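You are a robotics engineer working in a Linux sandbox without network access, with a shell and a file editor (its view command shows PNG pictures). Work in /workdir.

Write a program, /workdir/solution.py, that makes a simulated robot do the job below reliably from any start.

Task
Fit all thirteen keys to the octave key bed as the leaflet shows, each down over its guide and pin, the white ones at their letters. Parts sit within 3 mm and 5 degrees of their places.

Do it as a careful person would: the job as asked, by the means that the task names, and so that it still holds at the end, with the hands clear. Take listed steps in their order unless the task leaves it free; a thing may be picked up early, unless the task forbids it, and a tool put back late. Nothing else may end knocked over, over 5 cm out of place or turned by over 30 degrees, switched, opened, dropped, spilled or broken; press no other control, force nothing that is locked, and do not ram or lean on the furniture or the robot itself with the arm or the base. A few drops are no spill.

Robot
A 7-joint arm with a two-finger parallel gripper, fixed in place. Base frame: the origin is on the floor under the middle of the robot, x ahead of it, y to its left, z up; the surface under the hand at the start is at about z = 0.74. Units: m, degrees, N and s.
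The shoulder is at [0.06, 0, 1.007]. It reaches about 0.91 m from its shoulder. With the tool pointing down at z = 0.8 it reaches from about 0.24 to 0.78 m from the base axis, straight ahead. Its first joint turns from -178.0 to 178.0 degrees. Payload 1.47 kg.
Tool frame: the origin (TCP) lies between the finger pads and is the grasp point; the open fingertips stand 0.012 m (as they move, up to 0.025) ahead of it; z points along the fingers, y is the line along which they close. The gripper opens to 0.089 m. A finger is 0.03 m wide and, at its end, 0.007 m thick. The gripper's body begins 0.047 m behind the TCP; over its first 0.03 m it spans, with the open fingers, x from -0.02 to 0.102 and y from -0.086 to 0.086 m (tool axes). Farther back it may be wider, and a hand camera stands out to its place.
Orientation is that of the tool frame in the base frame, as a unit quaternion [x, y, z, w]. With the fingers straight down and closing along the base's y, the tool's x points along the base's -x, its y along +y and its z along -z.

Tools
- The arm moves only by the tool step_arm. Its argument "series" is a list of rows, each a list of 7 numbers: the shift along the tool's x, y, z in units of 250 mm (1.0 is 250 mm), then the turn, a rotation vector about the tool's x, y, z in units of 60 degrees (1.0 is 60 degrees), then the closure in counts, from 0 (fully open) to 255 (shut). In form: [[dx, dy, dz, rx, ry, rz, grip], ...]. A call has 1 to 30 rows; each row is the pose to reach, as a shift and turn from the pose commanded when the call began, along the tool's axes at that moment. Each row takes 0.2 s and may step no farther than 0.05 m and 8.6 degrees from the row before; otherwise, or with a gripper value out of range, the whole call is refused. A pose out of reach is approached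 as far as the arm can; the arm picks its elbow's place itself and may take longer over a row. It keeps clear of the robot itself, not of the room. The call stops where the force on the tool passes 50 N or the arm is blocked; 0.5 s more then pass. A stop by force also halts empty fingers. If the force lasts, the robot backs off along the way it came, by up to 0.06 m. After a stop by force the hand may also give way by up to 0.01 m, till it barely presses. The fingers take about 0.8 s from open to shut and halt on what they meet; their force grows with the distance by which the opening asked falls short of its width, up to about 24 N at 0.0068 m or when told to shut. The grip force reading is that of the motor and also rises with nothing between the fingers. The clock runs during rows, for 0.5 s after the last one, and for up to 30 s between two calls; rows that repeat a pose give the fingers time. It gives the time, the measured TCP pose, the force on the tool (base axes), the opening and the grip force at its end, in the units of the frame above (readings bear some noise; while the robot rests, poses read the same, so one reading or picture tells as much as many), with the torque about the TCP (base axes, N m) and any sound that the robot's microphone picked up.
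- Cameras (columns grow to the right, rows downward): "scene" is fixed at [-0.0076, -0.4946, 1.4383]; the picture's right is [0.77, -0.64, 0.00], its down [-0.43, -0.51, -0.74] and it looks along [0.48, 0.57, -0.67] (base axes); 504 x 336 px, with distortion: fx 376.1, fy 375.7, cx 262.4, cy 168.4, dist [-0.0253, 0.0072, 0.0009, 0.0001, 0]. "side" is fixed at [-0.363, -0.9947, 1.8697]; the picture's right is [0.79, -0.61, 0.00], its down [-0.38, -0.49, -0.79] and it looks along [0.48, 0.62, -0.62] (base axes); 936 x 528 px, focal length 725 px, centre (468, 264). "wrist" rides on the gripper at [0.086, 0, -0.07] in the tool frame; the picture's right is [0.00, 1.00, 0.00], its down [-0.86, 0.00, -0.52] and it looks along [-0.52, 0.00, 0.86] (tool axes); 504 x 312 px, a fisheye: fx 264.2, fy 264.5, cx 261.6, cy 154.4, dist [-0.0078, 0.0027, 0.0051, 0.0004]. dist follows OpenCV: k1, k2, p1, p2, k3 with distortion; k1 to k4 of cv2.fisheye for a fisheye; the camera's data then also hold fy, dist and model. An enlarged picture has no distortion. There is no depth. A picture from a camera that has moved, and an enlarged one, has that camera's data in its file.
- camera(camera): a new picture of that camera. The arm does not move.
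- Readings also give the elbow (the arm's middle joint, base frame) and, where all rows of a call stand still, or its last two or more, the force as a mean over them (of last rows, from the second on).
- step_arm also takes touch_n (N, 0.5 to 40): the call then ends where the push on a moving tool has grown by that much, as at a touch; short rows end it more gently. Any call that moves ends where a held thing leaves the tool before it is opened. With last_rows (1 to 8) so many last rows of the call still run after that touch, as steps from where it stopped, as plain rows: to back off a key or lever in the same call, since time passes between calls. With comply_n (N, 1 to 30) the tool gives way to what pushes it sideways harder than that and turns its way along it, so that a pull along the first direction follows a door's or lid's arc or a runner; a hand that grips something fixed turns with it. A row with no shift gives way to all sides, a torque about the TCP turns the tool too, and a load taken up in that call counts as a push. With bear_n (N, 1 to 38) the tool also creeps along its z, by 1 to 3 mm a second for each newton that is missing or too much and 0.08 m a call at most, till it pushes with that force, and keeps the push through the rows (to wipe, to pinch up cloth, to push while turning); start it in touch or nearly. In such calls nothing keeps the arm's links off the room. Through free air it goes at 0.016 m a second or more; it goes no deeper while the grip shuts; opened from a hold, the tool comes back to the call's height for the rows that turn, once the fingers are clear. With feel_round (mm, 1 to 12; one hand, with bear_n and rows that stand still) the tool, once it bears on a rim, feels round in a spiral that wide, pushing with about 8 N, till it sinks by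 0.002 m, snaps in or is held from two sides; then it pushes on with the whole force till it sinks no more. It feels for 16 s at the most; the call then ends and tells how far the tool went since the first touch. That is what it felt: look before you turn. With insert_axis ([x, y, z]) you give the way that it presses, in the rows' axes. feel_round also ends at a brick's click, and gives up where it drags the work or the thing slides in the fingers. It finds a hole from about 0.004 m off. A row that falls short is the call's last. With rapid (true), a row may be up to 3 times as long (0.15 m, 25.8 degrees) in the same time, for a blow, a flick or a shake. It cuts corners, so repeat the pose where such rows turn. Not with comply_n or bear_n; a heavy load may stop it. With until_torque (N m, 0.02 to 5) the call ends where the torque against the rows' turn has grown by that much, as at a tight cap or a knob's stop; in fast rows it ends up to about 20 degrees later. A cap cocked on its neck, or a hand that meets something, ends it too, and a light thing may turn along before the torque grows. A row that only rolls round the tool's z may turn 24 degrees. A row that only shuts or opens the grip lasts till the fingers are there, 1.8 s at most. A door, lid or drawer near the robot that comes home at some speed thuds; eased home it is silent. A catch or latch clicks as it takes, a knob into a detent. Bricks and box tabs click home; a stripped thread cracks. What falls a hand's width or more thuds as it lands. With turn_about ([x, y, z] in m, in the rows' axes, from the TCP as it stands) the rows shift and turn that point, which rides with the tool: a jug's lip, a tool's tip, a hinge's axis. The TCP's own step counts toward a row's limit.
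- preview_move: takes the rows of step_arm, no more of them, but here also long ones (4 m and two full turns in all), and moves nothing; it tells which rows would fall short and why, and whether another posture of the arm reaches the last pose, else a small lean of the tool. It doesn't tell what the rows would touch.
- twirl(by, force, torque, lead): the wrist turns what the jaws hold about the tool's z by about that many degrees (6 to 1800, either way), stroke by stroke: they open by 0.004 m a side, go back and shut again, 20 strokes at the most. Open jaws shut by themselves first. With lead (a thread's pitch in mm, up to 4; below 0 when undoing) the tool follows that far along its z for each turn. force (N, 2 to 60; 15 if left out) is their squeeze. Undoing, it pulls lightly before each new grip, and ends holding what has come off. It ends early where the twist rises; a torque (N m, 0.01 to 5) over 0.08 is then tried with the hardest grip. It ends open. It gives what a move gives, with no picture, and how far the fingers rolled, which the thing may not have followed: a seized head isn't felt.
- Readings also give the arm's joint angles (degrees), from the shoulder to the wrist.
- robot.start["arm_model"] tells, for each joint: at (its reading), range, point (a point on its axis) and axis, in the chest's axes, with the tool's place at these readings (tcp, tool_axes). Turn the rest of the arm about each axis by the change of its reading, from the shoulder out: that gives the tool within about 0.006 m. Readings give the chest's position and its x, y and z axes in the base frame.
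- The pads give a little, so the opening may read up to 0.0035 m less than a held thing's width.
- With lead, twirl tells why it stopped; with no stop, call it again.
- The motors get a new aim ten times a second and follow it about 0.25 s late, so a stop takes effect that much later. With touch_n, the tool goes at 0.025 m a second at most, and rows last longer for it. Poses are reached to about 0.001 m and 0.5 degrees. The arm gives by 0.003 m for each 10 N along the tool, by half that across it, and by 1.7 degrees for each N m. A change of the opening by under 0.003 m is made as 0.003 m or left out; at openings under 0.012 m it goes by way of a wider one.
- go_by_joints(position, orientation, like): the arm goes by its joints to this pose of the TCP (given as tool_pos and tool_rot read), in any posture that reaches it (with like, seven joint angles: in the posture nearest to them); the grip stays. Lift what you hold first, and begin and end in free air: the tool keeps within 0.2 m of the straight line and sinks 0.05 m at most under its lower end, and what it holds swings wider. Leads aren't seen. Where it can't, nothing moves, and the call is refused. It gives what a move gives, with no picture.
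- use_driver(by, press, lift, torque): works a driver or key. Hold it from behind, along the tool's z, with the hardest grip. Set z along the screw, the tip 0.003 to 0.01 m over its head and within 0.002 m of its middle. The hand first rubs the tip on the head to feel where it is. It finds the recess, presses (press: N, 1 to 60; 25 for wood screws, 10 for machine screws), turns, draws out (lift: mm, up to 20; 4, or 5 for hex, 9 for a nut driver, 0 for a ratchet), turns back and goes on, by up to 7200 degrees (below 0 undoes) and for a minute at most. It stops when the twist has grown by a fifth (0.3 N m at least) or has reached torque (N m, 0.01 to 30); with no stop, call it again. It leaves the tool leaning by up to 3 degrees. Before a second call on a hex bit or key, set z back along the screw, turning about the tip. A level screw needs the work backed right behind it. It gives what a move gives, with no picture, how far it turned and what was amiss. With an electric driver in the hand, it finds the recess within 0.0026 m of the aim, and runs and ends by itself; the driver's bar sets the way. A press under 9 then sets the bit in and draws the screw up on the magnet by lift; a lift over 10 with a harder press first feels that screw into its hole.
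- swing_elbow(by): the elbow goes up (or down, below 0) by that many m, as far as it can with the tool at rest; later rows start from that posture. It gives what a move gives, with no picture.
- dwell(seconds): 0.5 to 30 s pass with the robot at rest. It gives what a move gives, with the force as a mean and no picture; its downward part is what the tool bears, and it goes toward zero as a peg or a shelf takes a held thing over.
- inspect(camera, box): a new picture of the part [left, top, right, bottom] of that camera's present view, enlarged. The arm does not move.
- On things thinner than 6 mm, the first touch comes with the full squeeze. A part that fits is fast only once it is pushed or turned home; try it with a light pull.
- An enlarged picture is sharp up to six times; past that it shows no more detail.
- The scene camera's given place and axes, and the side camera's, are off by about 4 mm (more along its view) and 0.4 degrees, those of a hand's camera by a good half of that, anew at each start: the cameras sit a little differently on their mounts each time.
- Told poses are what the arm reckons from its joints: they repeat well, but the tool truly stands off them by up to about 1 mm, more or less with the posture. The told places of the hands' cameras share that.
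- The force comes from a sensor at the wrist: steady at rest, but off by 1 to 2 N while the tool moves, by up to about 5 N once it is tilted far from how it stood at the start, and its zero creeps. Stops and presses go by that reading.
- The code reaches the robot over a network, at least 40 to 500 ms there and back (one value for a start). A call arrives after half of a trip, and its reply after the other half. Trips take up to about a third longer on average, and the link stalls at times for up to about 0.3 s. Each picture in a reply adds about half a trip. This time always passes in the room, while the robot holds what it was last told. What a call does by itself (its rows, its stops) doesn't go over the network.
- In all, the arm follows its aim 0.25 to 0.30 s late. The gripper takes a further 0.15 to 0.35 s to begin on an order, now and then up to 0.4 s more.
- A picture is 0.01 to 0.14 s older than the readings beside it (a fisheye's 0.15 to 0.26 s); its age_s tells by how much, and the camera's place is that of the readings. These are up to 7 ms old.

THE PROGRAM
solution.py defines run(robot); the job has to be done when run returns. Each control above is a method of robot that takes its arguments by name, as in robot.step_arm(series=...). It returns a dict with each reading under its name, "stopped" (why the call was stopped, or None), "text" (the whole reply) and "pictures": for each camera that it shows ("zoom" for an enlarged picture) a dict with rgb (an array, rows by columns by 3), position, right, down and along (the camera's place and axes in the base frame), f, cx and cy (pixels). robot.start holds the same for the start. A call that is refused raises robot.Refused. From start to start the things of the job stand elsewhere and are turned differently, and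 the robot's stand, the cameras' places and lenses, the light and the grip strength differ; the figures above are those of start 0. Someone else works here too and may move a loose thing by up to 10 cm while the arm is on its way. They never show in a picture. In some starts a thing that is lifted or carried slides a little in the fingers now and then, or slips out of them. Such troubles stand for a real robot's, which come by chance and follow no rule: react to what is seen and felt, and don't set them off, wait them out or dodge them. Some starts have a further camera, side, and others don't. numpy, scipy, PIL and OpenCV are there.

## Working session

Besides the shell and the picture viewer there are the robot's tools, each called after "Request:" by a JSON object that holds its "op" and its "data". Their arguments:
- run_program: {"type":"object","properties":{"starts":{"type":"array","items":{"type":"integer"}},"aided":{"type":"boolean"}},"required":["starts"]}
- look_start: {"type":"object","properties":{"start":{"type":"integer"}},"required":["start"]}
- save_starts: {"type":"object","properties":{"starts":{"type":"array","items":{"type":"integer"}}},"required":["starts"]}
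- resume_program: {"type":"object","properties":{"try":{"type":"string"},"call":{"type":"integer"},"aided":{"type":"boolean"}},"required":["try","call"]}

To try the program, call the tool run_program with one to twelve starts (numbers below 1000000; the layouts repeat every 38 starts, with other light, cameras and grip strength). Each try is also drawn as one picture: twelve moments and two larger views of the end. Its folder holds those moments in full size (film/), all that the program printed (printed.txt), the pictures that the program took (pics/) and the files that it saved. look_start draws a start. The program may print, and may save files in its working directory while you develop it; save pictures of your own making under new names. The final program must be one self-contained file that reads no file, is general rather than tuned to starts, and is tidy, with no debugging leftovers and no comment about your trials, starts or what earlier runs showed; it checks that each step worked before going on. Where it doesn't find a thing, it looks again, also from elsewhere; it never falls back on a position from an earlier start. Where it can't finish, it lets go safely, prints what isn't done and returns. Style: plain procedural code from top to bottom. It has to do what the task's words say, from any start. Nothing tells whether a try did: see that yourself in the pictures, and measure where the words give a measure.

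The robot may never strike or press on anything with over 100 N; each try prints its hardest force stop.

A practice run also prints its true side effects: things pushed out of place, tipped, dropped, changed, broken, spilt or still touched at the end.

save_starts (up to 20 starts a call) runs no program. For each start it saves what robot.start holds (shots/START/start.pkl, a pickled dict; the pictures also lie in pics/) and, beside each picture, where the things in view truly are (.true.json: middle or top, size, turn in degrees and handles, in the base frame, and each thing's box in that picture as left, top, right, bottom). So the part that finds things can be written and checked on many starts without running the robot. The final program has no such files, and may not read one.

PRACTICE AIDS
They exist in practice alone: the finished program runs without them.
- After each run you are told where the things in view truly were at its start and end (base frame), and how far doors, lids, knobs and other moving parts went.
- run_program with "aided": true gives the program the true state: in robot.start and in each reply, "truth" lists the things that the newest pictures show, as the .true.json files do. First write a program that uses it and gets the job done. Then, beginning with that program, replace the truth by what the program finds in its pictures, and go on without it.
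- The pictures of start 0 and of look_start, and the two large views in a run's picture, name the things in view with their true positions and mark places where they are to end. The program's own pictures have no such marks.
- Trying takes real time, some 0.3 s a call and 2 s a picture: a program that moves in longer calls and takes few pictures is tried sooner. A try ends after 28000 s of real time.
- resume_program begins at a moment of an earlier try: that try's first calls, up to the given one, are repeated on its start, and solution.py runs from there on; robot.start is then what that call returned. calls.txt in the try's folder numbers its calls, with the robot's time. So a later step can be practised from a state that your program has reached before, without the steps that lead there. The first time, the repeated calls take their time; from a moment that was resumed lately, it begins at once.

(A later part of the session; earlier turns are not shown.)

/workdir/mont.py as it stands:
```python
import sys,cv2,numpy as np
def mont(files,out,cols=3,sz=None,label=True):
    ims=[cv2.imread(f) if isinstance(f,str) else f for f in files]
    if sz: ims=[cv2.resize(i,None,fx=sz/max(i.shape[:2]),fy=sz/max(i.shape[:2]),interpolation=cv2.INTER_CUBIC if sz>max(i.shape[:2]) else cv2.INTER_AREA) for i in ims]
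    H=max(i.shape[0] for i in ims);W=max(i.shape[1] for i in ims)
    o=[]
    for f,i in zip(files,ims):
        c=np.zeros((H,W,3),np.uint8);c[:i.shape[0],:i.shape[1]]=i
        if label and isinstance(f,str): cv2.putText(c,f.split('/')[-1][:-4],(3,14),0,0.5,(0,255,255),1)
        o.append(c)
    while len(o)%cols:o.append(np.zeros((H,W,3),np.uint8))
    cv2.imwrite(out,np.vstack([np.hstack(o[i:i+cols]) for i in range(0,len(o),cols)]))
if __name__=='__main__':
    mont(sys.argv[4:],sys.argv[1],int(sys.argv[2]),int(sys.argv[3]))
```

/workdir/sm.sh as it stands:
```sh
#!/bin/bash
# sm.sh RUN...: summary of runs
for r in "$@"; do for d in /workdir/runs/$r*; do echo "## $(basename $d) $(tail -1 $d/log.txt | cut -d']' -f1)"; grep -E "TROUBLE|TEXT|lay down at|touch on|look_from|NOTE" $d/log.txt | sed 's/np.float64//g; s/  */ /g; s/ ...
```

Request:
{"op": "run_program", "data": {"starts": [25,26,27,28,29,30,32,33,34,35,36,42]}}

```text
start 25: the program ran to its end; ended at 575 s after 403 calls; force stops 0; side effects: none; picture: runs/024_start25/film.png
truly, at the start (base frame, m): octave key bed middle [0.436, 0.37, 0.762], turned -41.0 degrees; low c note key middle [0.394, 0.148, 0.75], turned 46.0 degrees; d note key middle [0.222, 0.299, 0.75], turned 12.0 degrees; e note key middle [0.555, 0.247, 0.75], turned -33.0 degrees; f note key middle [0.537, 0.022, 0.75], turned -51.0 degrees; g note key middle [0.36, 0.509, 0.75], turned -44.0 degrees; a note key middle [0.671, 0.181, 0.75], turned -37.0 degrees; b note key middle [0.148, 0.447, 0.75], turned -40.0 degrees; high c note key middle [0.301, 0.634, 0.75], turned 156.0 degrees; sharp key middle [0.316, 0.537, 0.755], turned -62.0 degrees; sharp key middle [0.183, 0.39, 0.755], turned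 -46.0 degrees; sharp key middle [0.64, 0.24, 0.755], turned -58.0 degrees; sharp key middle [0.716, 0.131, 0.755], turned -38.0 degrees; sharp key middle [0.514, 0.094, 0.755], turned -49.0 degrees
truly, at the end (base frame, m): octave key bed middle [0.436, 0.37, 0.762], turned -41.0 degrees; low c note key middle [0.365, 0.415, 0.77], turned -42.0 degrees; d note key middle [0.383, 0.399, 0.77], turned -41.0 degrees; e note key middle [0.401, 0.384, 0.77], turned -41.0 degrees; f note key middle [0.418, 0.368, 0.77], turned -41.0 degrees; g note key middle [0.436, 0.352, 0.77], turned -41.0 degrees; a note key middle [0.454, 0.337, 0.77], turned -41.0 degrees; b note key middle [0.471, 0.321, 0.77], turned -41.0 degrees; high c note key middle [0.489, 0.306, 0.77], turned -41.0 degrees; sharp key middle [0.41, 0.408, 0.775], turned -41.0 degrees; sharp key middle [0.441, 0.382, 0.775], turned -41.0 degrees; sharp key middle [0.482, 0.345, 0.775], turned -42.0 degrees; sharp key middle [0.389, 0.428, 0.775], turned -41.0 degrees; sharp key middle [0.461, 0.363, 0.775], turned -42.0 degrees; key module leaflet middle [0.674, 0.5, 0.873], turned -53.0 degrees
truly, parts that move: notebook cover turns from 0 (shut) to 178 (open) degrees: -0 at the start, -0 to -0 on the way, -0 at the end

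start 26: the program ran to its end; ended at 967 s after 557 calls; force stops 0; side effects: none; picture: runs/024_start26/film.png
truly, at the start (base frame, m): octave key bed middle [0.369, 0.068, 0.762], turned -85.0 degrees; low c note key middle [0.336, -0.094, 0.75], turned -98.0 degrees; d note key middle [0.302, 0.248, 0.75], turned -103.0 degrees; e note key middle [0.521, -0.091, 0.75], turned -97.0 degrees; f note key middle [0.304, -0.214, 0.75], turned -117.0 degrees; g note key middle [0.511, 0.23, 0.75], turned -90.0 degrees; a note key middle [0.54, -0.237, 0.75], turned 103.0 degrees; b note key middle [0.304, 0.383, 0.75], turned -103.0 degrees; high c note key middle [0.575, 0.409, 0.75], turned 46.0 degrees; sharp key middle [0.438, 0.331, 0.755], turned 142.0 degrees; sharp key middle [0.331, 0.313, 0.755], turned 107.0 degrees; sharp key middle [0.5, -0.156, 0.755], turned -91.0 degrees; sharp key middle [0.503, -0.304, 0.755], turned 102.0 degrees; sharp key middle [0.312, -0.145, 0.755], turned -86.0 degrees
truly, at the end (base frame, m): octave key bed middle [0.369, 0.068, 0.762], turned -85.0 degrees; low c note key middle [0.348, 0.15, 0.77], turned -85.0 degrees; d note key middle [0.35, 0.126, 0.77], turned -85.0 degrees; e note key middle [0.352, 0.103, 0.77], turned -85.0 degrees; f note key middle [0.354, 0.079, 0.77], turned -85.0 degrees; g note key middle [0.356, 0.055, 0.77], turned -85.0 degrees; a note key middle [0.358, 0.032, 0.77], turned -85.0 degrees; b note key middle [0.361, 0.009, 0.77], turned -85.0 degrees; high c note key middle [0.362, -0.015, 0.77], turned -85.0 degrees; sharp key middle [0.374, 0.142, 0.775], turned -85.0 degrees; sharp key middle [0.376, 0.114, 0.775], turned -85.0 degrees; sharp key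 middle [0.382, 0.046, 0.775], turned -85.0 degrees; sharp key middle [0.384, 0.019, 0.775], turned -85.0 degrees; sharp key middle [0.38, 0.073, 0.775], turned -85.0 degrees; key module leaflet middle [0.756, 0.134, 0.873], turned -88.0 degrees
truly, parts that move: notebook cover turns from 0 (shut) to 178 (open) degrees: -0 at the start, -0 to -0 on the way, -0 at the end

start 27: the program ran to its end; ended at 696 s after 408 calls; force stops 0; side effects: none; picture: runs/024_start27/film.png
truly, at the start (base frame, m): octave key bed middle [0.467, -0.023, 0.762], turned -2.0 degrees; low c note key middle [0.3, -0.175, 0.75], turned -82.0 degrees; d note key middle [0.346, 0.133, 0.75], turned -88.0 degrees; e note key middle [0.488, -0.183, 0.75], turned -88.0 degrees; f note key middle [0.322, -0.326, 0.75], turned -80.0 degrees; g note key middle [0.535, 0.139, 0.75], turned -94.0 degrees; a note key middle [0.55, -0.3, 0.75], turned 91.0 degrees; b note key middle [0.258, 0.259, 0.75], turned -21.0 degrees; high c note key middle [0.456, 0.299, 0.75], turned 93.0 degrees; sharp key middle [0.533, 0.233, 0.755], turned -71.0 degrees; sharp key middle [0.396, 0.18, 0.755], turned 87.0 degrees; sharp key middle [0.523, -0.233, 0.755], turned -89.0 degrees; sharp key middle [0.514, -0.377, 0.755], turned -92.0 degrees; sharp key middle [0.397, -0.242, 0.755], turned -83.0 degrees; notebook cover middle [0.547, -0.643, 0.767], turned to -0.0 degrees (shut 0.0, open 178.0); blue notebook middle [0.547, -0.642, 0.758], turned -92.0 degrees
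truly, at the end (base frame, m): octave key bed middle [0.467, -0.023, 0.762], turned -2.0 degrees; low c note key middle [0.384, -0.034, 0.77], turned -2.0 degrees; d note key middle [0.407, -0.035, 0.77], turned -2.0 degrees; e note key middle [0.431, -0.036, 0.77], turned -2.0 degrees; f note key middle [0.455, -0.037, 0.77], turned -2.0 degrees; g note key middle [0.478, -0.037, 0.77], turned -2.0 degrees; a note key middle [0.501, -0.038, 0.77], turned -2.0 degrees; b note key middle [0.525, -0.039, 0.77], turned -2.0 degrees; high c note key middle [0.549, -0.039, 0.77], turned -2.0 degrees; sharp key middle [0.518, -0.013, 0.775], turned -1.0 degrees; sharp key middle [0.464, -0.012, 0.775], turned -2.0 degrees; sharp key middle [0.394, -0.01, 0.775], turned -2.0 degrees; sharp key middle [0.491, -0.013, 0.775], turned -1.0 degrees; sharp key middle [0.422, -0.01, 0.775], turned -1.0 degrees; key module leaflet middle [0.756, 0.004, 0.873], turned -82.0 degrees
truly, parts that move: notebook cover turns from 0 (shut) to 178 (open) degrees: -0 at the start, -0 to -0 on the way, -0 at the end

start 28: the program ran to its end; ended at 899 s after 503 calls; force stops 0; side effects: none; picture: runs/024_start28/film.png
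truly, at the start (base frame, m): octave key bed middle [0.3, 0.478, 0.762], turned -47.0 degrees; low c note key middle [0.318, 0.262, 0.75], turned -42.0 degrees; d note key middle [0.085, 0.497, 0.75], turned -43.0 degrees; e note key middle [0.509, 0.457, 0.75], turned -46.0 degrees; f note key middle [0.345, 0.134, 0.75], turned -139.0 degrees; g note key middle [0.235, 0.636, 0.75], turned -43.0 degrees; a note key middle [0.5, 0.307, 0.75], turned -45.0 degrees; b note key middle [0.001, 0.587, 0.75], turned -62.0 degrees; high c note key middle [0.112, 0.742, 0.75], turned -47.0 degrees; sharp key middle [0.258, 0.735, 0.755], turned -47.0 degrees; sharp key middle [0.008, 0.51, 0.755], turned -45.0 degrees; sharp key middle [0.541, 0.409, 0.755], turned -56.0 degrees; sharp key middle [0.522, 0.243, 0.755], turned -66.0 degrees; sharp key middle [0.386, 0.227, 0.755], turned -78.0 degrees; key module leaflet middle [0.55, 0.696, 0.873], turned -44.0 degrees
truly, at the end (base frame, m): octave key bed middle [0.3, 0.478, 0.762], turned -47.0 degrees; low c note key middle [0.234, 0.529, 0.77], turned -47.0 degrees; d note key middle [0.25, 0.512, 0.77], turned -47.0 degrees; e note key middle [0.266, 0.495, 0.77], turned -47.0 degrees; f note key middle [0.282, 0.477, 0.77], turned -47.0 degrees; g note key middle [0.298, 0.46, 0.77], turned -47.0 degrees; a note key middle [0.314, 0.443, 0.77], turned -47.0 degrees; b note key middle [0.33, 0.425, 0.77], turned -47.0 degrees; high c note key middle [0.346, 0.408, 0.77], turned -47.0 degrees; sharp key middle [0.324, 0.468, 0.775], turned -47.0 degrees; sharp key middle [0.343, 0.448, 0.775], turned -48.0 degrees; sharp key middle [0.306, 0.488, 0.775], turned -47.0 degrees; sharp key middle [0.259, 0.539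, 0.775], turned -47.0 degrees; sharp key middle [0.278, 0.518, 0.775], turned -47.0 degrees; key module leaflet middle [0.55, 0.696, 0.873], turned -44.0 degrees
truly, parts that move: notebook cover turns from 0 (shut) to 178 (open) degrees: -0 at the start, -0 to -0 on the way, -0 at the end

start 29: the program ran to its end; ended at 851 s after 500 calls; force stops 0; side effects: none; picture: runs/024_start29/film.png
truly, at the start (base frame, m): octave key bed middle [0.403, 0.515, 0.762], turned -38.0 degrees; low c note key middle [0.413, 0.291, 0.75], turned -45.0 degrees; d note key middle [0.175, 0.446, 0.75], turned -12.0 degrees; e note key middle [0.549, 0.429, 0.75], turned -48.0 degrees; f note key middle [0.549, 0.2, 0.75], turned -38.0 degrees; g note key middle [0.247, 0.603, 0.75], turned -49.0 degrees; a note key middle [0.588, 0.333, 0.75], turned -37.0 degrees; b note key middle [0.046, 0.601, 0.75], turned 9.0 degrees; high c note key middle [0.153, 0.708, 0.75], turned 141.0 degrees; sharp key middle [0.249, 0.68, 0.755], turned -31.0 degrees; sharp key middle [0.14, 0.557, 0.755], turned -45.0 degrees; sharp key middle [0.578, 0.405, 0.755], turned -46.0 degrees; sharp key middle [0.737, 0.435, 0.755], turned -117.0 degrees; sharp key middle [0.452, 0.21, 0.755], turned -58.0 degrees
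truly, at the end (base frame, m): octave key bed middle [0.403, 0.515, 0.762], turned -38.0 degrees; low c note key middle [0.33, 0.556, 0.77], turned -38.0 degrees; d note key middle [0.348, 0.541, 0.77], turned -38.0 degrees; e note key middle [0.367, 0.526, 0.77], turned -38.0 degrees; f note key middle [0.385, 0.512, 0.77], turned -39.0 degrees; g note key middle [0.404, 0.497, 0.77], turned -38.0 degrees; a note key middle [0.423, 0.483, 0.77], turned -39.0 degrees; b note key middle [0.441, 0.468, 0.77], turned -38.0 degrees; high c note key middle [0.46, 0.453, 0.77], turned -38.0 degrees; sharp key middle [0.353, 0.57, 0.775], turned -38.0 degrees; sharp key middle [0.407, 0.526, 0.775], turned -38.0 degrees; sharp key middle [0.375, 0.552, 0.775], turned -38.0 degrees; sharp key middle [0.45, 0.493, 0.775], turned -38.0 degrees; sharp key middle [0.429, 0.509, 0.775], turned -39.0 degrees; key module leaflet middle [0.603, 0.716, 0.873], turned -44.0 degrees
truly, parts that move: notebook cover turns from 0 (shut) to 178 (open) degrees: -0 at the start, -0 to -0 on the way, -0 at the end

start 30: the program ran to its end; ended at 656 s after 414 calls; force stops 0; side effects: none; picture: runs/024_start30/film.png
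truly, at the start (base frame, m): octave key bed middle [0.405, 0.384, 0.762], turned -45.0 degrees; low c note key middle [0.339, 0.187, 0.75], turned -167.0 degrees; d note key middle [0.177, 0.396, 0.75], turned -57.0 degrees; e note key middle [0.511, 0.273, 0.75], turned -34.0 degrees; f note key middle [0.523, 0.076, 0.75], turned -38.0 degrees; g note key middle [0.312, 0.499, 0.75], turned -46.0 degrees; a note key middle [0.66, 0.25, 0.75], turned -46.0 degrees; b note key middle [0.065, 0.459, 0.75], turned 46.0 degrees; high c note key middle [0.19, 0.626, 0.75], turned -51.0 degrees; sharp key middle [0.318, 0.605, 0.755], turned -25.0 degrees; sharp key middle [0.16, 0.499, 0.755], turned -11.0 degrees; sharp key middle [0.573, 0.244, 0.755], turned -65.0 degrees; sharp key middle [0.748, 0.238, 0.755], turned -84.0 degrees; sharp key middle [0.438, 0.102, 0.755], turned 163.0 degrees
truly, at the end (base frame, m): octave key bed middle [0.405, 0.384, 0.762], turned -45.0 degrees; low c note key middle [0.337, 0.433, 0.77], turned -45.0 degrees; d note key middle [0.354, 0.417, 0.77], turned -45.0 degrees; e note key middle [0.371, 0.4, 0.77], turned -45.0 degrees; f note key middle [0.387, 0.383, 0.77], turned -45.0 degrees; g note key middle [0.404, 0.366, 0.77], turned -45.0 degrees; a note key middle [0.421, 0.35, 0.77], turned -45.0 degrees; b note key middle [0.438, 0.333, 0.77], turned -45.0 degrees; high c note key middle [0.454, 0.316, 0.77], turned -45.0 degrees; sharp key middle [0.43, 0.376, 0.775], turned -45.0 degrees; sharp key middle [0.449, 0.357, 0.775], turned -45.0 degrees; sharp key middle [0.41, 0.394, 0.775], turned -45.0 degrees; sharp key middle [0.381, 0.424, 0.775], turned -45.0 degrees; sharp key middle [0.362, 0.444, 0.775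], turned -45.0 degrees; key module leaflet middle [0.578, 0.613, 0.873], turned -48.0 degrees
truly, parts that move: notebook cover turns from 0 (shut) to 178 (open) degrees: -0 at the start, -0 to -0 on the way, -0 at the end

start 32: the program ran to its end; ended at 718 s after 405 calls; force stops 0; side effects: none; picture: runs/024_start32/film.png
truly, at the start (base frame, m): octave key bed middle [0.453, 0.098, 0.762], turned 84.0 degrees; low c note key middle [0.341, -0.084, 0.75], turned -76.0 degrees; d note key middle [0.35, 0.267, 0.75], turned -90.0 degrees; e note key middle [0.525, -0.058, 0.75], turned -89.0 degrees; f note key middle [0.294, -0.192, 0.75], turned -84.0 degrees; g note key middle [0.519, 0.27, 0.75], turned -89.0 degrees; a note key middle [0.539, -0.174, 0.75], turned -93.0 degrees; b note key middle [0.371, 0.359, 0.75], turned 89.0 degrees; high c note key middle [0.602, 0.411, 0.75], turned -15.0 degrees; sharp key middle [0.495, 0.316, 0.755], turned -89.0 degrees; sharp key middle [0.301, 0.313, 0.755], turned -95.0 degrees; sharp key middle [0.597, -0.107, 0.755], turned -81.0 degrees; sharp key middle [0.453, -0.255, 0.755], turned -129.0 degrees; sharp key middle [0.369, -0.146, 0.755], turned -95.0 degrees; key module leaflet middle [0.777, 0.156, 0.873], turned -97.0 degrees
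truly, at the end (base frame, m): octave key bed middle [0.453, 0.098, 0.762], turned 84.0 degrees; low c note key middle [0.459, 0.015, 0.77], turned 84.0 degrees; d note key middle [0.461, 0.038, 0.77], turned 84.0 degrees; e note key middle [0.463, 0.061, 0.77], turned 84.0 degrees; f note key middle [0.466, 0.085, 0.77], turned 84.0 degrees; g note key middle [0.468, 0.109, 0.77], turned 84.0 degrees; a note key middle [0.47, 0.132, 0.77], turned 84.0 degrees; b note key middle [0.473, 0.156, 0.77], turned 84.0 degrees; high c note key middle [0.475, 0.179, 0.77], turned 84.0 degrees; sharp key middle [0.441, 0.096, 0.775], turned 84.0 degrees; sharp key middle [0.444, 0.123, 0.775], turned 84.0 degrees; sharp key middle [0.447, 0.15, 0.775], turned 84.0 degrees; sharp key middle [0.438, 0.055, 0.775], turned 84.0 degrees; sharp key middle [0.434, 0.027, 0.775], turned 84.0 degrees; key module leaflet middle [0.777, 0.156, 0.873], turned -97.0 degrees
truly, parts that move: notebook cover turns from 0 (shut) to 178 (open) degrees: -0 at the start, -0 to -0 on the way, -0 at the end

start 33: the program ran to its end; ended at 682 s after 419 calls; force stops 0; side effects: none; picture: runs/024_start33/film.png
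truly, at the start (base frame, m): octave key bed middle [0.468, -0.059, 0.762], turned -96.0 degrees; low c note key middle [0.378, -0.235, 0.75], turned -88.0 degrees; d note key middle [0.39, 0.104, 0.75], turned -83.0 degrees; e note key middle [0.578, -0.231, 0.75], turned -79.0 degrees; f note key middle [0.426, -0.381, 0.75], turned 22.0 degrees; g note key middle [0.58, 0.111, 0.75], turned -95.0 degrees; a note key middle [0.564, -0.339, 0.75], turned -87.0 degrees; b note key middle [0.373, 0.236, 0.75], turned -87.0 degrees; high c note key middle [0.596, 0.251, 0.75], turned -21.0 degrees; sharp key middle [0.575, 0.156, 0.755], turned -93.0 degrees; sharp key middle [0.387, 0.167, 0.755], turned -63.0 degrees; sharp key middle [0.58, -0.29, 0.755], turned -84.0 degrees; sharp key middle [0.583, -0.418, 0.755], turned -26.0 degrees; sharp key middle [0.396, -0.277, 0.755], turned 81.0 degrees
truly, at the end (base frame, m): octave key bed middle [0.468, -0.059, 0.762], turned -96.0 degrees; low c note key middle [0.463, 0.025, 0.77], turned -96.0 degrees; d note key middle [0.46, 0.002, 0.77], turned -97.0 degrees; e note key middle [0.458, -0.022, 0.77], turned -97.0 degrees; f note key middle [0.455, -0.045, 0.77], turned -96.0 degrees; g note key middle [0.452, -0.069, 0.77], turned -96.0 degrees; a note key middle [0.45, -0.092, 0.77], turned -97.0 degrees; b note key middle [0.447, -0.115, 0.77], turned -97.0 degrees; high c note key middle [0.445, -0.139, 0.77], turned -96.0 degrees; sharp key middle [0.484, -0.015, 0.775], turned -96.0 degrees; sharp key middle [0.487, 0.013, 0.775], turned -97.0 degrees; sharp key middle [0.476, -0.083, 0.775], turned -96.0 degrees; sharp key middle [0.479, -0.056, 0.775], turned -96.0 degrees; sharp key middle [0.473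, -0.11, 0.775], turned -96.0 degrees; key module leaflet middle [0.801, 0.032, 0.873], turned -100.0 degrees
truly, parts that move: notebook cover turns from 0 (shut) to 178 (open) degrees: -0 at the start, -0 to -0 on the way, -0 at the end

start 34: the program ran to its end; ended at 813 s after 474 calls; force stops 0; side effects: none; picture: runs/024_start34/film.png
truly, at the start (base frame, m): octave key bed middle [0.4, 0.506, 0.762], turned -44.0 degrees; low c note key middle [0.408, 0.288, 0.75], turned -40.0 degrees; d note key middle [0.17, 0.488, 0.75], turned -49.0 degrees; e note key middle [0.522, 0.426, 0.75], turned -46.0 degrees; f note key middle [0.468, 0.177, 0.75], turned -29.0 degrees; g note key middle [0.287, 0.638, 0.75], turned -21.0 degrees; a note key middle [0.591, 0.297, 0.75], turned -142.0 degrees; b note key middle [0.08, 0.647, 0.75], turned -94.0 degrees; high c note key middle [0.187, 0.789, 0.75], turned 140.0 degrees; sharp key middle [0.21, 0.709, 0.755], turned -40.0 degrees; sharp key middle [0.134, 0.55, 0.755], turned -52.0 degrees; sharp key middle [0.613, 0.456, 0.755], turned -49.0 degrees; sharp key middle [0.68, 0.409, 0.755], turned 37.0 degrees; sharp key middle [0.425, 0.235, 0.755], turned -36.0 degrees
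truly, at the end (base frame, m): octave key bed middle [0.4, 0.506, 0.762], turned -44.0 degrees; low c note key middle [0.331, 0.553, 0.77], turned -44.0 degrees; d note key middle [0.348, 0.537, 0.77], turned -43.0 degrees; e note key middle [0.365, 0.52, 0.77], turned -44.0 degrees; f note key middle [0.382, 0.504, 0.77], turned -44.0 degrees; g note key middle [0.399, 0.488, 0.77], turned -43.0 degrees; a note key middle [0.416, 0.472, 0.77], turned -44.0 degrees; b note key middle [0.433, 0.455, 0.77], turned -43.0 degrees; high c note key middle [0.451, 0.439, 0.77], turned -44.0 degrees; sharp key middle [0.375, 0.545, 0.775], turned -43.0 degrees; sharp key middle [0.355, 0.565, 0.775], turned -44.0 degrees; sharp key middle [0.405, 0.517, 0.775], turned -43.0 degrees; sharp key middle [0.444, 0.479, 0.775], turned -44.0 degrees; sharp key middle [0.425, 0.497, 0.775], turned -44.0 degrees; key module leaflet middle [0.539, 0.748, 0.873], turned -41.0 degrees
truly, parts that move: notebook cover turns from 0 (shut) to 178 (open) degrees: -0 at the start, -0 to -0 on the way, -0 at the end

start 35: the program ran to its end; ended at 712 s after 424 calls; force stops 0; side effects: none; picture: runs/024_start35/film.png
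truly, at the start (base frame, m): octave key bed middle [0.462, 0.152, 0.762], turned -90.0 degrees; low c note key middle [0.367, -0.014, 0.75], turned -103.0 degrees; d note key middle [0.375, 0.317, 0.75], turned -91.0 degrees; e note key middle [0.598, -0.003, 0.75], turned -88.0 degrees; f note key middle [0.369, -0.196, 0.75], turned -111.0 degrees; g note key middle [0.55, 0.303, 0.75], turned -81.0 degrees; a note key middle [0.561, -0.156, 0.75], turned -88.0 degrees; b note key middle [0.49, 0.431, 0.75], turned -65.0 degrees; high c note key middle [0.789, 0.357, 0.75], turned -89.0 degrees; sharp key middle [0.514, 0.354, 0.755], turned -93.0 degrees; sharp key middle [0.343, 0.373, 0.755], turned -100.0 degrees; sharp key middle [0.571, -0.099, 0.755], turned 88.0 degrees; sharp key middle [0.74, -0.19, 0.755], turned 92.0 degrees; sharp key middle [0.444, -0.101, 0.755], turned 87.0 degrees
truly, at the end (base frame, m): octave key bed middle [0.462, 0.152, 0.762], turned -90.0 degrees; low c note key middle [0.448, 0.234, 0.77], turned -90.0 degrees; d note key middle [0.448, 0.211, 0.77], turned -90.0 degrees; e note key middle [0.448, 0.187, 0.77], turned -89.0 degrees; f note key middle [0.448, 0.164, 0.77], turned -90.0 degrees; g note key middle [0.449, 0.14, 0.77], turned -90.0 degrees; a note key middle [0.449, 0.117, 0.77], turned -90.0 degrees; b note key middle [0.449, 0.093, 0.77], turned -90.0 degrees; high c note key middle [0.449, 0.069, 0.77], turned -90.0 degrees; sharp key middle [0.473, 0.129, 0.775], turned -89.0 degrees; sharp key middle [0.474, 0.156, 0.775], turned -89.0 degrees; sharp key middle [0.473, 0.197, 0.775], turned -89.0 degrees; sharp key middle [0.474, 0.101, 0.775], turned -90.0 degrees; sharp key middle [0.473, 0.225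, 0.775], turned -89.0 degrees
truly, parts that move: notebook cover turns from 0 (shut) to 178 (open) degrees: -0 at the start, -0 to -0 on the way, -0 at the end

start 36: the program ran to its end; ended at 596 s after 411 calls; force stops 0; side effects: none; picture: runs/024_start36/film.png
truly, at the start (base frame, m): octave key bed middle [0.445, 0.418, 0.762], turned -43.0 degrees; low c note key middle [0.33, 0.283, 0.75], turned -123.0 degrees; d note key middle [0.227, 0.426, 0.75], turned -54.0 degrees; e note key middle [0.544, 0.268, 0.75], turned -44.0 degrees; f note key middle [0.577, 0.122, 0.75], turned -20.0 degrees; g note key middle [0.362, 0.611, 0.75], turned -44.0 degrees; a note key middle [0.672, 0.272, 0.75], turned -40.0 degrees; b note key middle [0.123, 0.524, 0.75], turned 103.0 degrees; high c note key middle [0.254, 0.671, 0.75], turned -79.0 degrees; sharp key middle [0.385, 0.557, 0.755], turned -43.0 degrees; sharp key middle [0.247, 0.527, 0.755], turned -43.0 degrees; sharp key middle [0.622, 0.285, 0.755], turned -48.0 degrees; sharp key middle [0.727, 0.213, 0.755], turned 90.0 degrees; sharp key middle [0.483, 0.123, 0.755], turned -45.0 degrees; key module leaflet middle [0.709, 0.556, 0.873], turned -40.0 degrees
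truly, at the end (base frame, m): octave key bed middle [0.445, 0.418, 0.762], turned -43.0 degrees; low c note key middle [0.376, 0.465, 0.77], turned -43.0 degrees; d note key middle [0.393, 0.449, 0.77], turned -44.0 degrees; e note key middle [0.41, 0.432, 0.77], turned -43.0 degrees; f note key middle [0.427, 0.416, 0.77], turned -44.0 degrees; g note key middle [0.444, 0.4, 0.77], turned -43.0 degrees; a note key middle [0.461, 0.384, 0.77], turned -43.0 degrees; b note key middle [0.478, 0.368, 0.77], turned -43.0 degrees; high c note key middle [0.495, 0.351, 0.77], turned -43.0 degrees; sharp key middle [0.4, 0.477, 0.775], turned -43.0 degrees; sharp key middle [0.47, 0.41, 0.775], turned -44.0 degrees; sharp key middle [0.42, 0.457, 0.775], turned -44.0 degrees; sharp key middle [0.45, 0.429, 0.775], turned -43.0 degrees; sharp key middle [0.489, 0.391, 0.775], turned -44.0 degrees; key module leaflet middle [0.709, 0.556, 0.873], turned -40.0 degrees
truly, parts that move: notebook cover turns from 0 (shut) to 178 (open) degrees: -0 at the start, -0 to -0 on the way, -0 at the end

start 42: the program ran to its end; ended at 609 s after 398 calls; force stops 0; side effects: none; picture: runs/024_start42/film.png
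truly, at the start (base frame, m): octave key bed middle [0.415, 0.412, 0.762], turned -51.0 degrees; low c note key middle [0.351, 0.134, 0.75], turned -136.0 degrees; d note key middle [0.237, 0.289, 0.75], turned 58.0 degrees; e note key middle [0.541, 0.292, 0.75], turned -61.0 degrees; f note key middle [0.549, 0.107, 0.75], turned -14.0 degrees; g note key middle [0.288, 0.504, 0.75], turned -44.0 degrees; a note key middle [0.65, 0.269, 0.75], turned -45.0 degrees; b note key middle [0.083, 0.486, 0.75], turned -42.0 degrees; high c note key middle [0.23, 0.657, 0.75], turned -12.0 degrees; sharp key middle [0.276, 0.546, 0.755], turned -42.0 degrees; sharp key middle [0.146, 0.416, 0.755], turned -71.0 degrees; sharp key middle [0.593, 0.264, 0.755], turned -46.0 degrees; sharp key middle [0.669, 0.216, 0.755], turned -29.0 degrees; sharp key middle [0.427, 0.189, 0.755], turned -46.0 degrees
truly, at the end (base frame, m): octave key bed middle [0.415, 0.412, 0.762], turned -51.0 degrees; low c note key middle [0.352, 0.467, 0.77], turned -51.0 degrees; d note key middle [0.367, 0.449, 0.77], turned -51.0 degrees; e note key middle [0.382, 0.431, 0.77], turned -51.0 degrees; f note key middle [0.397, 0.412, 0.77], turned -51.0 degrees; g note key middle [0.412, 0.394, 0.77], turned -51.0 degrees; a note key middle [0.427, 0.376, 0.77], turned -51.0 degrees; b note key middle [0.441, 0.358, 0.77], turned -51.0 degrees; high c note key middle [0.456, 0.339, 0.77], turned -51.0 degrees; sharp key middle [0.395, 0.454, 0.775], turned -51.0 degrees; sharp key middle [0.377, 0.476, 0.775], turned -51.0 degrees; sharp key middle [0.456, 0.38, 0.775], turned -51.0 degrees; sharp key middle [0.421, 0.422, 0.775], turned -51.0 degrees; sharp key middle [0.438, 0.401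, 0.775], turned -51.0 degrees; key module leaflet middle [0.553, 0.67, 0.873], turned -34.0 degrees
truly, parts that move: notebook cover turns from 0 (shut) to 178 (open) degrees: -0 at the start, -0 to -0 on the way, -0 at the end
```

```bash
cd /workdir && N=40 W=120 ./sm.sh 024_ | grep -v "lay down at 0"; cat runs/024_*/printed.txt | head
```

```text
## 024_start25 [574.9|403
## 024_start26 [966.8|557
[110.8|51] TEXT {'out of reach, approached as far as the arm can': "row 13 (row 13: the arm would meet the robot's body;
[110.8|51] look_from the arm did not get where it was sent
[287.6|165] TROUBLE the key was not found
[312.6|179] NOTE look round sharp 4 0.41 [426.89 55.51 802.83 -170.68 -8.13 -28.37]
[335.6|190] NOTE look round sharp 4 0.50 [375.38 131.91 790.23 118.77 128.31 -6.84]
[399.7|216] TEXT {'out of reach, approached as far as the arm can': "row 13 (row 13: the arm would meet the robot's body
[399.7|216] look_from the arm did not get where it was sent
[418.5|226] NOTE look round sharp 4 0.45 [248.46 -30.86 842.72 -2.03 -74.15 3.62]
[429.0|229] look_from no free way for the hand
[437.4|234] NOTE look round sharp 3 0.49 [171.62 105.35 749.38 -138.25 1.91 -114.33]
[447.5|236] TEXT {'out of reach, approached as far as the arm can': "row 7 (row 7: the arm would meet the robot's body; 
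[447.5|236] look_from the arm did not get where it was sent
[447.5|237] NOTE refused go_by_joints was refused: it found no way there; nothing moved
[462.3|244] TEXT {'out of reach, approached as far as the arm can': "row 7 (row 7: the arm would meet the robot's body; 
[463.2|245] TEXT {'out of reach, approached as far as the arm can': "row 1 (row 1: the arm would meet the robot's body; 
[463.2|245] look_from the arm did not get where it was sent
[463.2|245] NOTE look round sharp 2 0.64 [285.07 404.35 773.43 105.22 83.88 -57.75]
[480.9|255] NOTE look round sharp 4 0.44 [352.03 461.64 847.31 -65.24 45.1 58.35]
[497.7|263] NOTE look round sharp 4 0.49 [670.74 -16.15 785.88 -175.73 -4.03 4.77]
[516.1|272] NOTE look round sharp 4 0.51 [672.24 -14.57 787.25 -173.55 -3.36 6.97]
[542.4|282] NOTE look round sharp 4 0.51 [318.35 -99.11 794.46 -67.07 77.52 60.27]
[557.4|288] NOTE refused go_by_joints was refused: it found no way there; nothing moved
[565.4|293] NOTE look round sharp 4 0.44 [201.89 -44.41 742.23 -0.61 -83.21 0.55]
[586.9|304] NOTE look round sharp 4 0.80 [503.67 -305.29 739.7 -0.23 0.24 101.62]
## 024_start27 [695.4|408
## 024_start28 [898.8|503
[107.2|48] TEXT {'out of reach, approached as far as the arm can': "row 6 (row 6: the arm would meet the robot's body; s
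[107.2|48] look_from the arm did not get where it was sent
[107.2|49] NOTE refused go_by_joints was refused: it found no way there; nothing moved
[128.5|59] TEXT {'out of reach, approached as far as the arm can': 'row 8 (row 8: joint 1 at its end (1 is at the should
[128.5|59] TROUBLE the arm did not get where it was sent
[351.0|191] TROUBLE the key was not found
[369.6|203] NOTE look round sharp 4 0.54 [245.8 552.77 762.79 14.89 35.05 -45.77]
[388.0|212] NOTE look round sharp 4 0.45 [251.9 557.85 764.52 12.87 29.77 -46.07]
[455.5|238] TEXT {'out of reach, approached as far as the arm can': "row 6 (row 6: the arm would meet the robot's body; 
[455.5|238] look_from the arm did not get where it was sent
[455.5|239] NOTE refused go_by_joints was refused: it found no way there; nothing moved
[457.0|240] TEXT {'out of reach, approached as far as the arm can': "row 1 (row 1: the arm would meet the robot's body; 
[457.0|240] look_from the arm did not get where it was sent
[457.0|241] NOTE refused go_by_joints was refused: it found no way there; nothing moved
[473.0|248] TEXT {'out of reach, approached as far as the arm can': "row 6 (row 6: the arm would meet the robot's body; 
[473.0|248] look_from the arm did not get where it was sent
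[473.0|248] NOTE look round sharp 2 0.78 [7.39 510.27 738.48 0.66 2.05 -44.74]
[473.0|249] NOTE refused go_by_joints was refused: it found no way there; nothing moved
[492.8|259] NOTE look round sharp 4 0.83 [7.88 509.93 739.21 0.16 0.85 -45.26]
[492.8|260] NOTE refused go_by_joints was refused: it found no way there; nothing moved
## 024_start29 [850.4|500
[297.6|178] TROUBLE the key slipped out of the fingers
[311.8|188] NOTE look round low C 4 0.93 [400.39 287.2 750.84 -37.52 -84.31 -37.46]
[336.0|196] TROUBLE the key slipped out of the fingers
[351.0|206] NOTE look round low C 4 0.91 [398.49 284.68 750.67 -40.27 -84.85 -39.35]
[375.3|214] lay down at 1 [304.14 375.61 814.72 63.2 78.01 78.01]
[563.6|322] TROUBLE the fingers did not close on the key
[661.9|387] TROUBLE the key slipped out of the fingers
[674.5|396] NOTE look round A 4 0.92 [581.15 329.88 739.88 0.07 0.34 -38.65]
## 024_start30 [655.5|414
[644.0|406] NOTE press high C
## 024_start32 [717.7|405
## 024_start33 [681.9|419
## 024_start34 [812.8|474
[216.3|118] TROUBLE the key sits badly in the fingers
[777.2|456] NOTE press high C
[783.5|460] TROUBLE the key high C is not down in its seat
[798.6|470] NOTE look round high C 4 0.89 [451.14 440.47 760.09 0.93 1.89 -43.53]
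## 024_start35 [711.7|424
## 024_start36 [595.7|411
## 024_start42 [608.5|398
[465.7|306] TROUBLE the key slipped out of the fingers
[477.2|315] NOTE look round A 4 0.92 [582.38 308.82 739.26 -0.25 -0.46 -48.03]
```

```bash
cd /workdir && for r in 024_start26 024_start28; do grep -E "travel|keys \[|TEXT|posture|refused|gone\?|look_from|TROUBLE" runs/$r/log.txt | awk -F'[|\\]]' '$2>=33 && $2<=64' | sed 's/np.float64//g; s/  */ /g; s/\[ /[/g' | cut -c1-330; grep -B1 TEXT runs/$r/log.txt | grep follow | head -3| sed 's/  */ /g' | cut -c1-220; echo; done; grep -h "seated high" runs/024_start3[04]/log.txt
```

```text
[68.6|34] keys [('high C', 0.98, 577, 410, 46), ('G', 0.83, 513, 232, -90), ('high C', 0.99, 577, 410, 46), ('sharp', 0.63, 334, 315, 106), ('sharp', 0.62, 444, 338, -38)]
[72.7|35] posture [-26.6 -48.6 63.4 132.5 35.6 48.4 14.4] [49.94 -17.7 0. 133.02 -30.39 46.16 62.9 ] [49.6, -17.8, 0.4, 133.2, -30.8, 46.0, 63.3] dev 71.61 [-0.05 0.24 0.42 -0.11 0.28 0.01] None
[72.7|35] travel [290.47 74.58 1031.98 -29.09 -10.7 -69.8 ] 2 8
[75.4|37] gone? sharp 0.74 126
[75.4|37] keys [('B', 0.87, 304, 384, -104), ('D', 0.97, 302, 249, -103), ('sharp', 0.85, 332, 314, 107)]
[75.4|37] travel [593.34 35.15 1032. -0.2 -31. -0.38] 2 13
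[80.1|39] gone? high C 0.81 151
[80.1|39] keys [('high C', 0.81, 577, 409, 46)]
[80.1|39] travel [562.59 -22.45 1032. 14.18 -27.57 27.23] 2 15
[85.3|41] gone? A 0.96 181
[85.3|41] keys [('A', 0.96, 541, -238, 103), ('sharp', 0.82, 502, -156, -92)]
[88.3|42] posture [14.3 -2. -40.6 118.2 23.2 38.8 -46.2] [-26.74 -1.48 0. 118.05 25.22 39.31 -47.57] [-6.5, -1.6, -20.0, 118.1, 24.4, 39.0, -47.0] dev 1.27 [0. 0.11 -0.2 0.02 -0.08 0.19] None
[88.3|42] travel [368.27 -46.52 1032. 24.19 -19.38 51.3 ] 2 8
[91.0|44] gone? F 0.89 168
[91.0|44] gone? sharp 0.84 111
[91.0|44] gone? E 0.96 168
[91.0|44] gone? A 0.96 195
[91.0|44] gone? sharp 0.76 106
[91.0|44] keys [('F', 0.88, 306, -214, -117), ('E', 0.94, 523, -91, -97), ('A', 0.96, 542, -238, 103), ('sharp', 0.79, 503, -156, -91), ('sharp', 0.83, 313, -145, -86)]
[93.9|45] posture [-25.1 -39.8 -29.7 144.9 8.3 53.3 -60.3] [-61.49 -33.44 0. 143.22 32.33 60.83 -79.87] [-58.5, -33.5, -2.5, 143.4, 30.8, 60.0, -78.7] dev 8.93 [-0.04 0.05 -0.12 -0.14 -0.15 0.18] None
[93.9|45] travel [409.15 58.53 1032. -12.49 -28.37 -23.76] 2 18
[99.1|47] gone? high C 0.95 165
[99.1|47] gone? sharp 0.54 107
[99.1|47] gone? B 0.96 168
[99.1|47] gone? D 0.85 175
[99.1|47] gone? sharp 0.77 103
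[99.1|47] keys [('high C', 0.97, 577, 410, 46), ('D', 0.86, 303, 250, -103), ('sharp', 0.88, 440, 332, 142), ('sharp', 0.72, 333, 315, 107)]
[102.4|48] posture [14.3 -46.4 43.7 145.9 28.6 43.1 4.9] [64.29 -32.78 0. 146.37 -22.81 41.33 43.49] [62.1, -32.9, 2.0, 146.7, -21.2, 40.7, 42.5] dev 24.48 [-0.17 -0.33 0.21 -0.05 0. 0.19] None
[102.4|48] travel [342.9 11.9 1032. -3.85 -30.76 -7.13] 2 9
[105.3|50] gone? E 0.84 175
[105.3|50] gone? G 0.92 179
[105.3|50] keys [('G', 0.92, 513, 232, -90), ('E', 0.83, 522, -90, -97)]
[105.3|50] travel [226.08 104.91 1031.99 -30.52 5.45 -100.13] 2 14
[110.8|51] TEXT {'out of reach, approached as far as the arm can': "row 13 (row 13: the arm would meet the robot's body; short by 0.029 m and 2.0 degrees)"}
[110.8|51] look_from the arm did not get where it was sent
[110.8|51] travel [522.3 41.59 861.91 -0.01 -0.01 -169.35] 2 22
[118.7|54] posture [94.9 31.1 -59.9 111.7 32.3 56.3 146.9] [58.47 18.04 -17.97 113.23 6.99 50.01 164.15] [57.9, 17.7, -17.4, 113.4, 6.7, 49.8, 164.7] dev 23.17 [-0.08 -0.41 -0.58 0.06 -0.04 0.15] None
[118.7|54] travel [521.69 41.5 819.14 0.01 -0.05 -169.39] 2 2
[126.9|59] travel [328.79 25.36 865.33 0.15 -0.19 -20.58] 2 18
[110.8|51] follow 16 {} miss [ 45.23 -19.5 27.17 -1.64 -4.22 -0.39] q [147.6, -45.9, -21.2, 141.6, -34.7, 101.0, 129.2] F [0.4, -0.8, 0.2] [0.13, 0.07, 0.04] op 0.09 
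[399.7|216] follow 16 {} miss [ 45.21 -19.69 27.84 -1.86 -4.23 -0.45] q [147.9, -45.8, -21.7, 141.5, -34.8, 101.0, 129.2] F [-0.4, -0.6, 0.2] [0.1, -0.03, 0.03] op 0.09 
[447.5|236] follow 9 {} miss [23.88 14.91 23.79 -5.4 -1.48 -1.59] q [159.7, -41.7, -36.0, 151.5, -47.4, 104.5, 142.9] F [0.2, -1.0, 0.7] [0.13, 0.08, 0.08] op 0.09 

[71.0|34] gone? low C 0.92 168
[71.0|34] gone? D 0.80 179
[71.0|34] keys [('D', 0.79, 85, 497, -43), ('low C', 0.92, 318, 261, -42)]
[71.0|34] travel [800.45 73.64 1022.63 -4.62 -33.8 -35.27] 2 13
[76.3|36] gone? sharp 0.63 121
[76.3|36] keys []
[76.3|36] travel [694.38 33.38 1032.64 4.95 -30.6 9.18] 2 14
[81.5|38] gone? sharp 0.83 123
[81.5|38] keys [('sharp', 0.82, 540, 409, -56)]
[81.5|38] travel [438.73 23.84 1032.67 9.95 -29.36 18.72] 2 7
[85.5|40] gone? F 0.91 162
[85.5|40] gone? A 0.84 180
[85.5|40] gone? sharp 0.82 123
[85.5|40] gone? E 0.83 168
[85.5|40] gone? sharp 0.79 107
[85.5|40] gone? sharp 0.81 106
[85.5|40] keys [('A', 0.85, 499, 307, -45), ('F', 0.91, 344, 134, -139), ('E', 0.82, 509, 457, -46), ('sharp', 0.73, 540, 408, -56), ('sharp', 0.64, 517, 241, -67)]
[85.5|40] travel [640. 90.71 1032.68 -9.66 -29.46 -18.16] 2 19
[92.1|42] gone? high C 0.95 166
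[92.1|42] gone? sharp 0.83 104
[92.1|42] gone? B 0.80 180
[92.1|42] keys [('high C', 0.93, 112, 741, -47), ('G', 0.8, 234, 636, -43), ('B', 0.81, 1, 586, -62), ('sharp', 0.77, 257, 734, -47)]
[95.4|43] posture [56.3 15.4 40.9 101.9 -32.9 40.9 41.5] [93.04 11.82 0. 103. -17.74 37.12 32.12] [91.1, 11.8, 2.1, 102.8, -18.0, 37.4, 32.2] dev 10.62 [0.46 -0.23 -0.25 0.07 -0.12 0.01] None
[95.4|43] travel [558.59 62.35 1032.69 -10.5 -29.17 -19.8 ] 2 8
[98.3|45] gone? E 0.83 175
[98.3|45] keys [('E', 0.83, 509, 457, -46), ('sharp', 0.65, 540, 408, -56)]
[98.3|45] travel [227.44 73.61 1022.73 -33.95 -3.35 -56.87] 2 9
[102.5|47] gone? low C 0.84 168
[102.5|47] gone? F 0.75 175
[102.5|47] keys [('low C', 0.83, 318, 262, -42), ('F', 0.9, 344, 133, -139), ('sharp', 0.84, 385, 226, -78)]
[102.5|47] travel [396.84 111.03 1032.68 -28.84 -11.37 -68.47] 2 8
[107.2|48] TEXT {'out of reach, approached as far as the arm can': "row 6 (row 6: the arm would meet the robot's body; short by 0.028 m and 3.0 degrees)"}
[107.2|48] look_from the arm did not get where it was sent
[107.2|49] NOTE refused go_by_joints was refused: it found no way there; nothing moved
[107.2|49] travel [503.03 27.82 862.52 -0.02 0. -3.85] 2 16
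[114.8|52] posture [140. -49.4 -98.4 114. -53.7 68.6 39.8] [201.22 -139.18 -5.79 117.83 -169.63 158.3 11.29] [141.8, -86.5, -77.3, 111.4, -81.8, 100.4, 50.3] dev 263.06 [0.52 -0.09 -0.27 0.11 -0.06 -0.18] None
[114.8|52] travel [503.9 27.82 819.44 -0.01 0.03 -3.78] 2 2
[125.1|58] posture [141.7 -85.5 -77.5 111.3 -81.1 99.9 50.1] [207.77 -138.94 0. 117.84 -179.85 158.91 3.74] [141.7, -85.5, -77.5, 111.3, -81.2, 99.9, 50.1] dev 182.74 [-0.08 0.04 0.14 0.02 0.03 -0.09] None
[125.1|58] travel [558.94 70.56 865.64 0.11 0.25 -28. ] 2 11
[128.5|59] TEXT {'out of reach, approached as far as the arm can': 'row 8 (row 8: joint 1 at its end (1 is at the shoulder); short by 0.016 m and 1.0 degrees)'}
[128.5|59] TROUBLE the arm did not get where it was sent
[130.7|60] posture [175.3 -68.3 -90.3 103.1 -68.7 84.9 60.4] [237.16 -134.52 0. 108.46 -179.69 154.04 20.47] [175.4, -70.6, -88.7, 102.9, -70.6, 86.9, 61.0] dev 231.69 [0.06 -0.08 0.3 -0. -0. -0.14] None
[130.7|60] travel [365.25 69.4 865.66 -0.1 0.09 46.98] 2 11
[107.2|48] follow 10 {} miss [37.61 91.19 26.89 -9.99 0.01 6.3 ] q [174.1, -40.8, -40.4, 135.0, -52.1, 97.3, 113.7] F [-0.4, -0.3, -0.1] [0.05, -0.07, 0.02] op 0.09 
[128.5|59] follow 13 {} miss [ 30.3 125.25 -0.35 0.12 0.06 5.72] q [175.3, -68.3, -90.3, 103.1, -68.7, 84.9, 60.4] F [0.1, 0.0, 0.0] [0.01, 0.0, 0.02] op 0.01 
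[455.5|238] follow 10 {} miss [ 37.34 89.94 25.9 -10.03 0.02 6.4 ] q [174.1, -40.4, -40.3, 134.8, -51.9, 97.2, 113.7] F [0.0, 0.0, 0.0] [0.02, -0.01, 0.01] op 0.09 

[644.0|406] seated high C [0.74, 0.82, 0.68] [ 0.63  2.32  4.    0.01  0.1  -0.19]
[649.8|410] seated high C [1.0, 0.93, 0.91] [ 0.29 -0.98  0.06  0.    0.   -0.17]
[655.5|414] seated high C [0.91, 0.93, 0.57] [ 0.23 -0.44  0.41 -0.    0.52 -0.14]
[777.2|456] seated high C [0.5, 0.69, 0.65] [ 0.37  4.03  6.43  0.01 -0.14  0.12]
[783.5|460] seated high C [0.42, 0.68, 0.81] [0.3  0.48 9.18 0.   0.06 0.13]
[812.8|474] seated high C [0.8, 0.83, 0.61] [ 0.53 -0.11  0.52 -0.    0.46  0.05]
```

```bash
cd /workdir && grep -E "\] bar False|kept.*keys" runs/024_start26/log.txt | awk -F'[|\\]]' '$2<=50' | sed 's/np.float64//g; s/  */ /g; s/\[ /[/g' | awk '/kept/||($5<-250)' | cut -c1-150; echo; grep -E "\] bar False|kept.*keys" runs/024_start28/log.txt | awk -F'[|\\]]' '$2<=50' | sed 's/np.float64//g; s/  */ /g; s/\[ /[/g' | awk '/kept/||($4<60&&$5>450)' | cut -c1-150; python3 mont.py /tmp/a.png 4 450 $(ls runs/024_start26/dbg/*_keys.jpg | head -8) $(ls runs/024_start28/dbg/*_keys.jpg | head -8)
```

```text
[59.8|30] bar False 411.02 -325.61 20 [('sharp', 0.25), ('sharp', 0.18)]
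[59.8|30] bar False 251.02 -333.61 12 [('sharp', 0.2), ('sharp', 0.27)]
[59.8|30] bar False 451.02 -309.61 40 [('sharp', 0.0), ('sharp', 0.0)]
[59.8|30] bar False 293.02 -329.61 176 [('sharp', 0.34), ('sharp', 0.37)]
[59.8|30] kept dbg/011_keys
[63.9|32] bar False 748.17 -326.88 8 [('sharp', 0.0), ('sharp', 0.0)]
[63.9|32] bar False 700.17 -326.88 168 [('sharp', 0.17), ('sharp', 0.22)]
[63.9|32] bar False 652.17 -326.88 168 [('sharp', 0.17), ('sharp', 0.15)]
[63.9|32] bar False 488.17 -324.88 12 [('sharp', 0.33), ('sharp', 0.0)]
[63.9|32] bar False 594.17 -324.88 168 [('sharp', 0.15), ('sharp', 0.15)]
[63.9|32] bar False 544.17 -324.88 12 [('sharp', 0.2), ('sharp', 0.17)]
[63.9|32] kept dbg/012_keys
[68.6|34] kept dbg/013_keys
[75.4|37] kept dbg/014_keys
[80.1|39] kept dbg/015_keys
[85.3|41] bar False 538.59 -333.43 172 [('sharp', 0.0), ('sharp', 0.0)]
[85.3|41] bar False 496.59 -331.43 4 [('sharp', 0.0), ('sharp', 0.0)]
[85.3|41] bar False 790.59 -331.43 4 [('sharp', 0.47), ('sharp', 0.45)]
[85.3|41] bar False 510.59 -303.43 8 [('sharp', 0.0), ('sharp', 0.0)]
[85.3|41] bar False 876.59 -327.43 168 [('sharp', 0.0), ('sharp', 0.0)]
[85.3|41] bar False 832.59 -333.43 0 [('sharp', 0.46), ('sharp', 0.38)]
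[85.3|41] bar False 748.59 -331.43 176 [('sharp', 0.44), ('sharp', 0.45)]
[85.3|41] bar False 700.59 -331.43 176 [('sharp', 0.38), ('sharp', 0.42)]
[85.3|41] bar False 658.59 -331.43 0 [('sharp', 0.5), ('sharp', 0.44)]
[85.3|41] kept dbg/016_keys
[91.0|44] bar False 589.85 -466.83 0 [('sharp', 0.0), ('sharp', 0.0)]
[91.0|44] bar False 515.85 -466.83 176 [('sharp', 0.35), ('sharp', 0.0)]
[91.0|44] bar False 473.85 -466.83 172 [('sharp', 0.31), ('sharp', 0.46)]
[91.0|44] bar False 527.85 -300.83 0 [('sharp', 0.32), ('sharp', 0.0)]
[91.0|44] bar False 603.85 -332.83 0 [('sharp', 0.0), ('sharp', 0.0)]
[91.0|44] kept dbg/017_keys
[99.1|47] kept dbg/018_keys
[105.3|50] kept dbg/019_keys

[51.6|25] kept dbg/011_keys
[55.9|27] kept dbg/012_keys
[61.2|29] kept dbg/013_keys
[67.0|32] bar False -41.74 713.98 48 [('sharp', 0.22), ('sharp', 0.0)]
[67.0|32] bar False -71.74 683.98 44 [('sharp', 0.0), ('sharp', 0.0)]
[67.0|32] bar False -101.74 653.98 44 [('sharp', 0.21), ('sharp', 0.0)]
[67.0|32] bar False -11.74 743.98 44 [('sharp', 0.0), ('sharp', 0.0)]
[67.0|32] bar False 20.26 775.98 44 [('sharp', 0.24), ('sharp', 0.0)]
[67.0|32] bar False -9.74 497.98 48 [('sharp', 0.45), ('sharp', 0.47)]
[67.0|32] kept dbg/014_keys
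[71.0|34] bar False 26.59 531.89 28 [('sharp', 0.0), ('sharp', 0.0)]
[71.0|34] kept dbg/015_keys
[76.3|36] kept dbg/016_keys
[81.5|38] kept dbg/017_keys
[85.5|40] kept dbg/018_keys
[92.1|42] bar False -63.71 696.38 44 [('sharp', 0.0), ('sharp', 0.0)]
[92.1|42] bar False -33.71 728.38 44 [('sharp', 0.33), ('sharp', 0.32)]
[92.1|42] bar False 14.29 774.38 44 [('sharp', 0.36), ('sharp', 0.37)]
[92.1|42] bar False 44.29 806.38 44 [('sharp', 0.27), ('sharp', 0.37)]
[92.1|42] bar False 18.29 602.38 28 [('sharp', 0.0), ('sharp', 0.0)]
[92.1|42] bar False -33.71 582.38 16 [('sharp', 0.0), ('sharp', 0.0)]
[92.1|42] bar False 26.29 534.38 32 [('sharp', 0.0), ('sharp', 0.0)]
[92.1|42] kept dbg/019_keys
[98.3|45] kept dbg/020_keys
[102.5|47] kept dbg/021_keys
```

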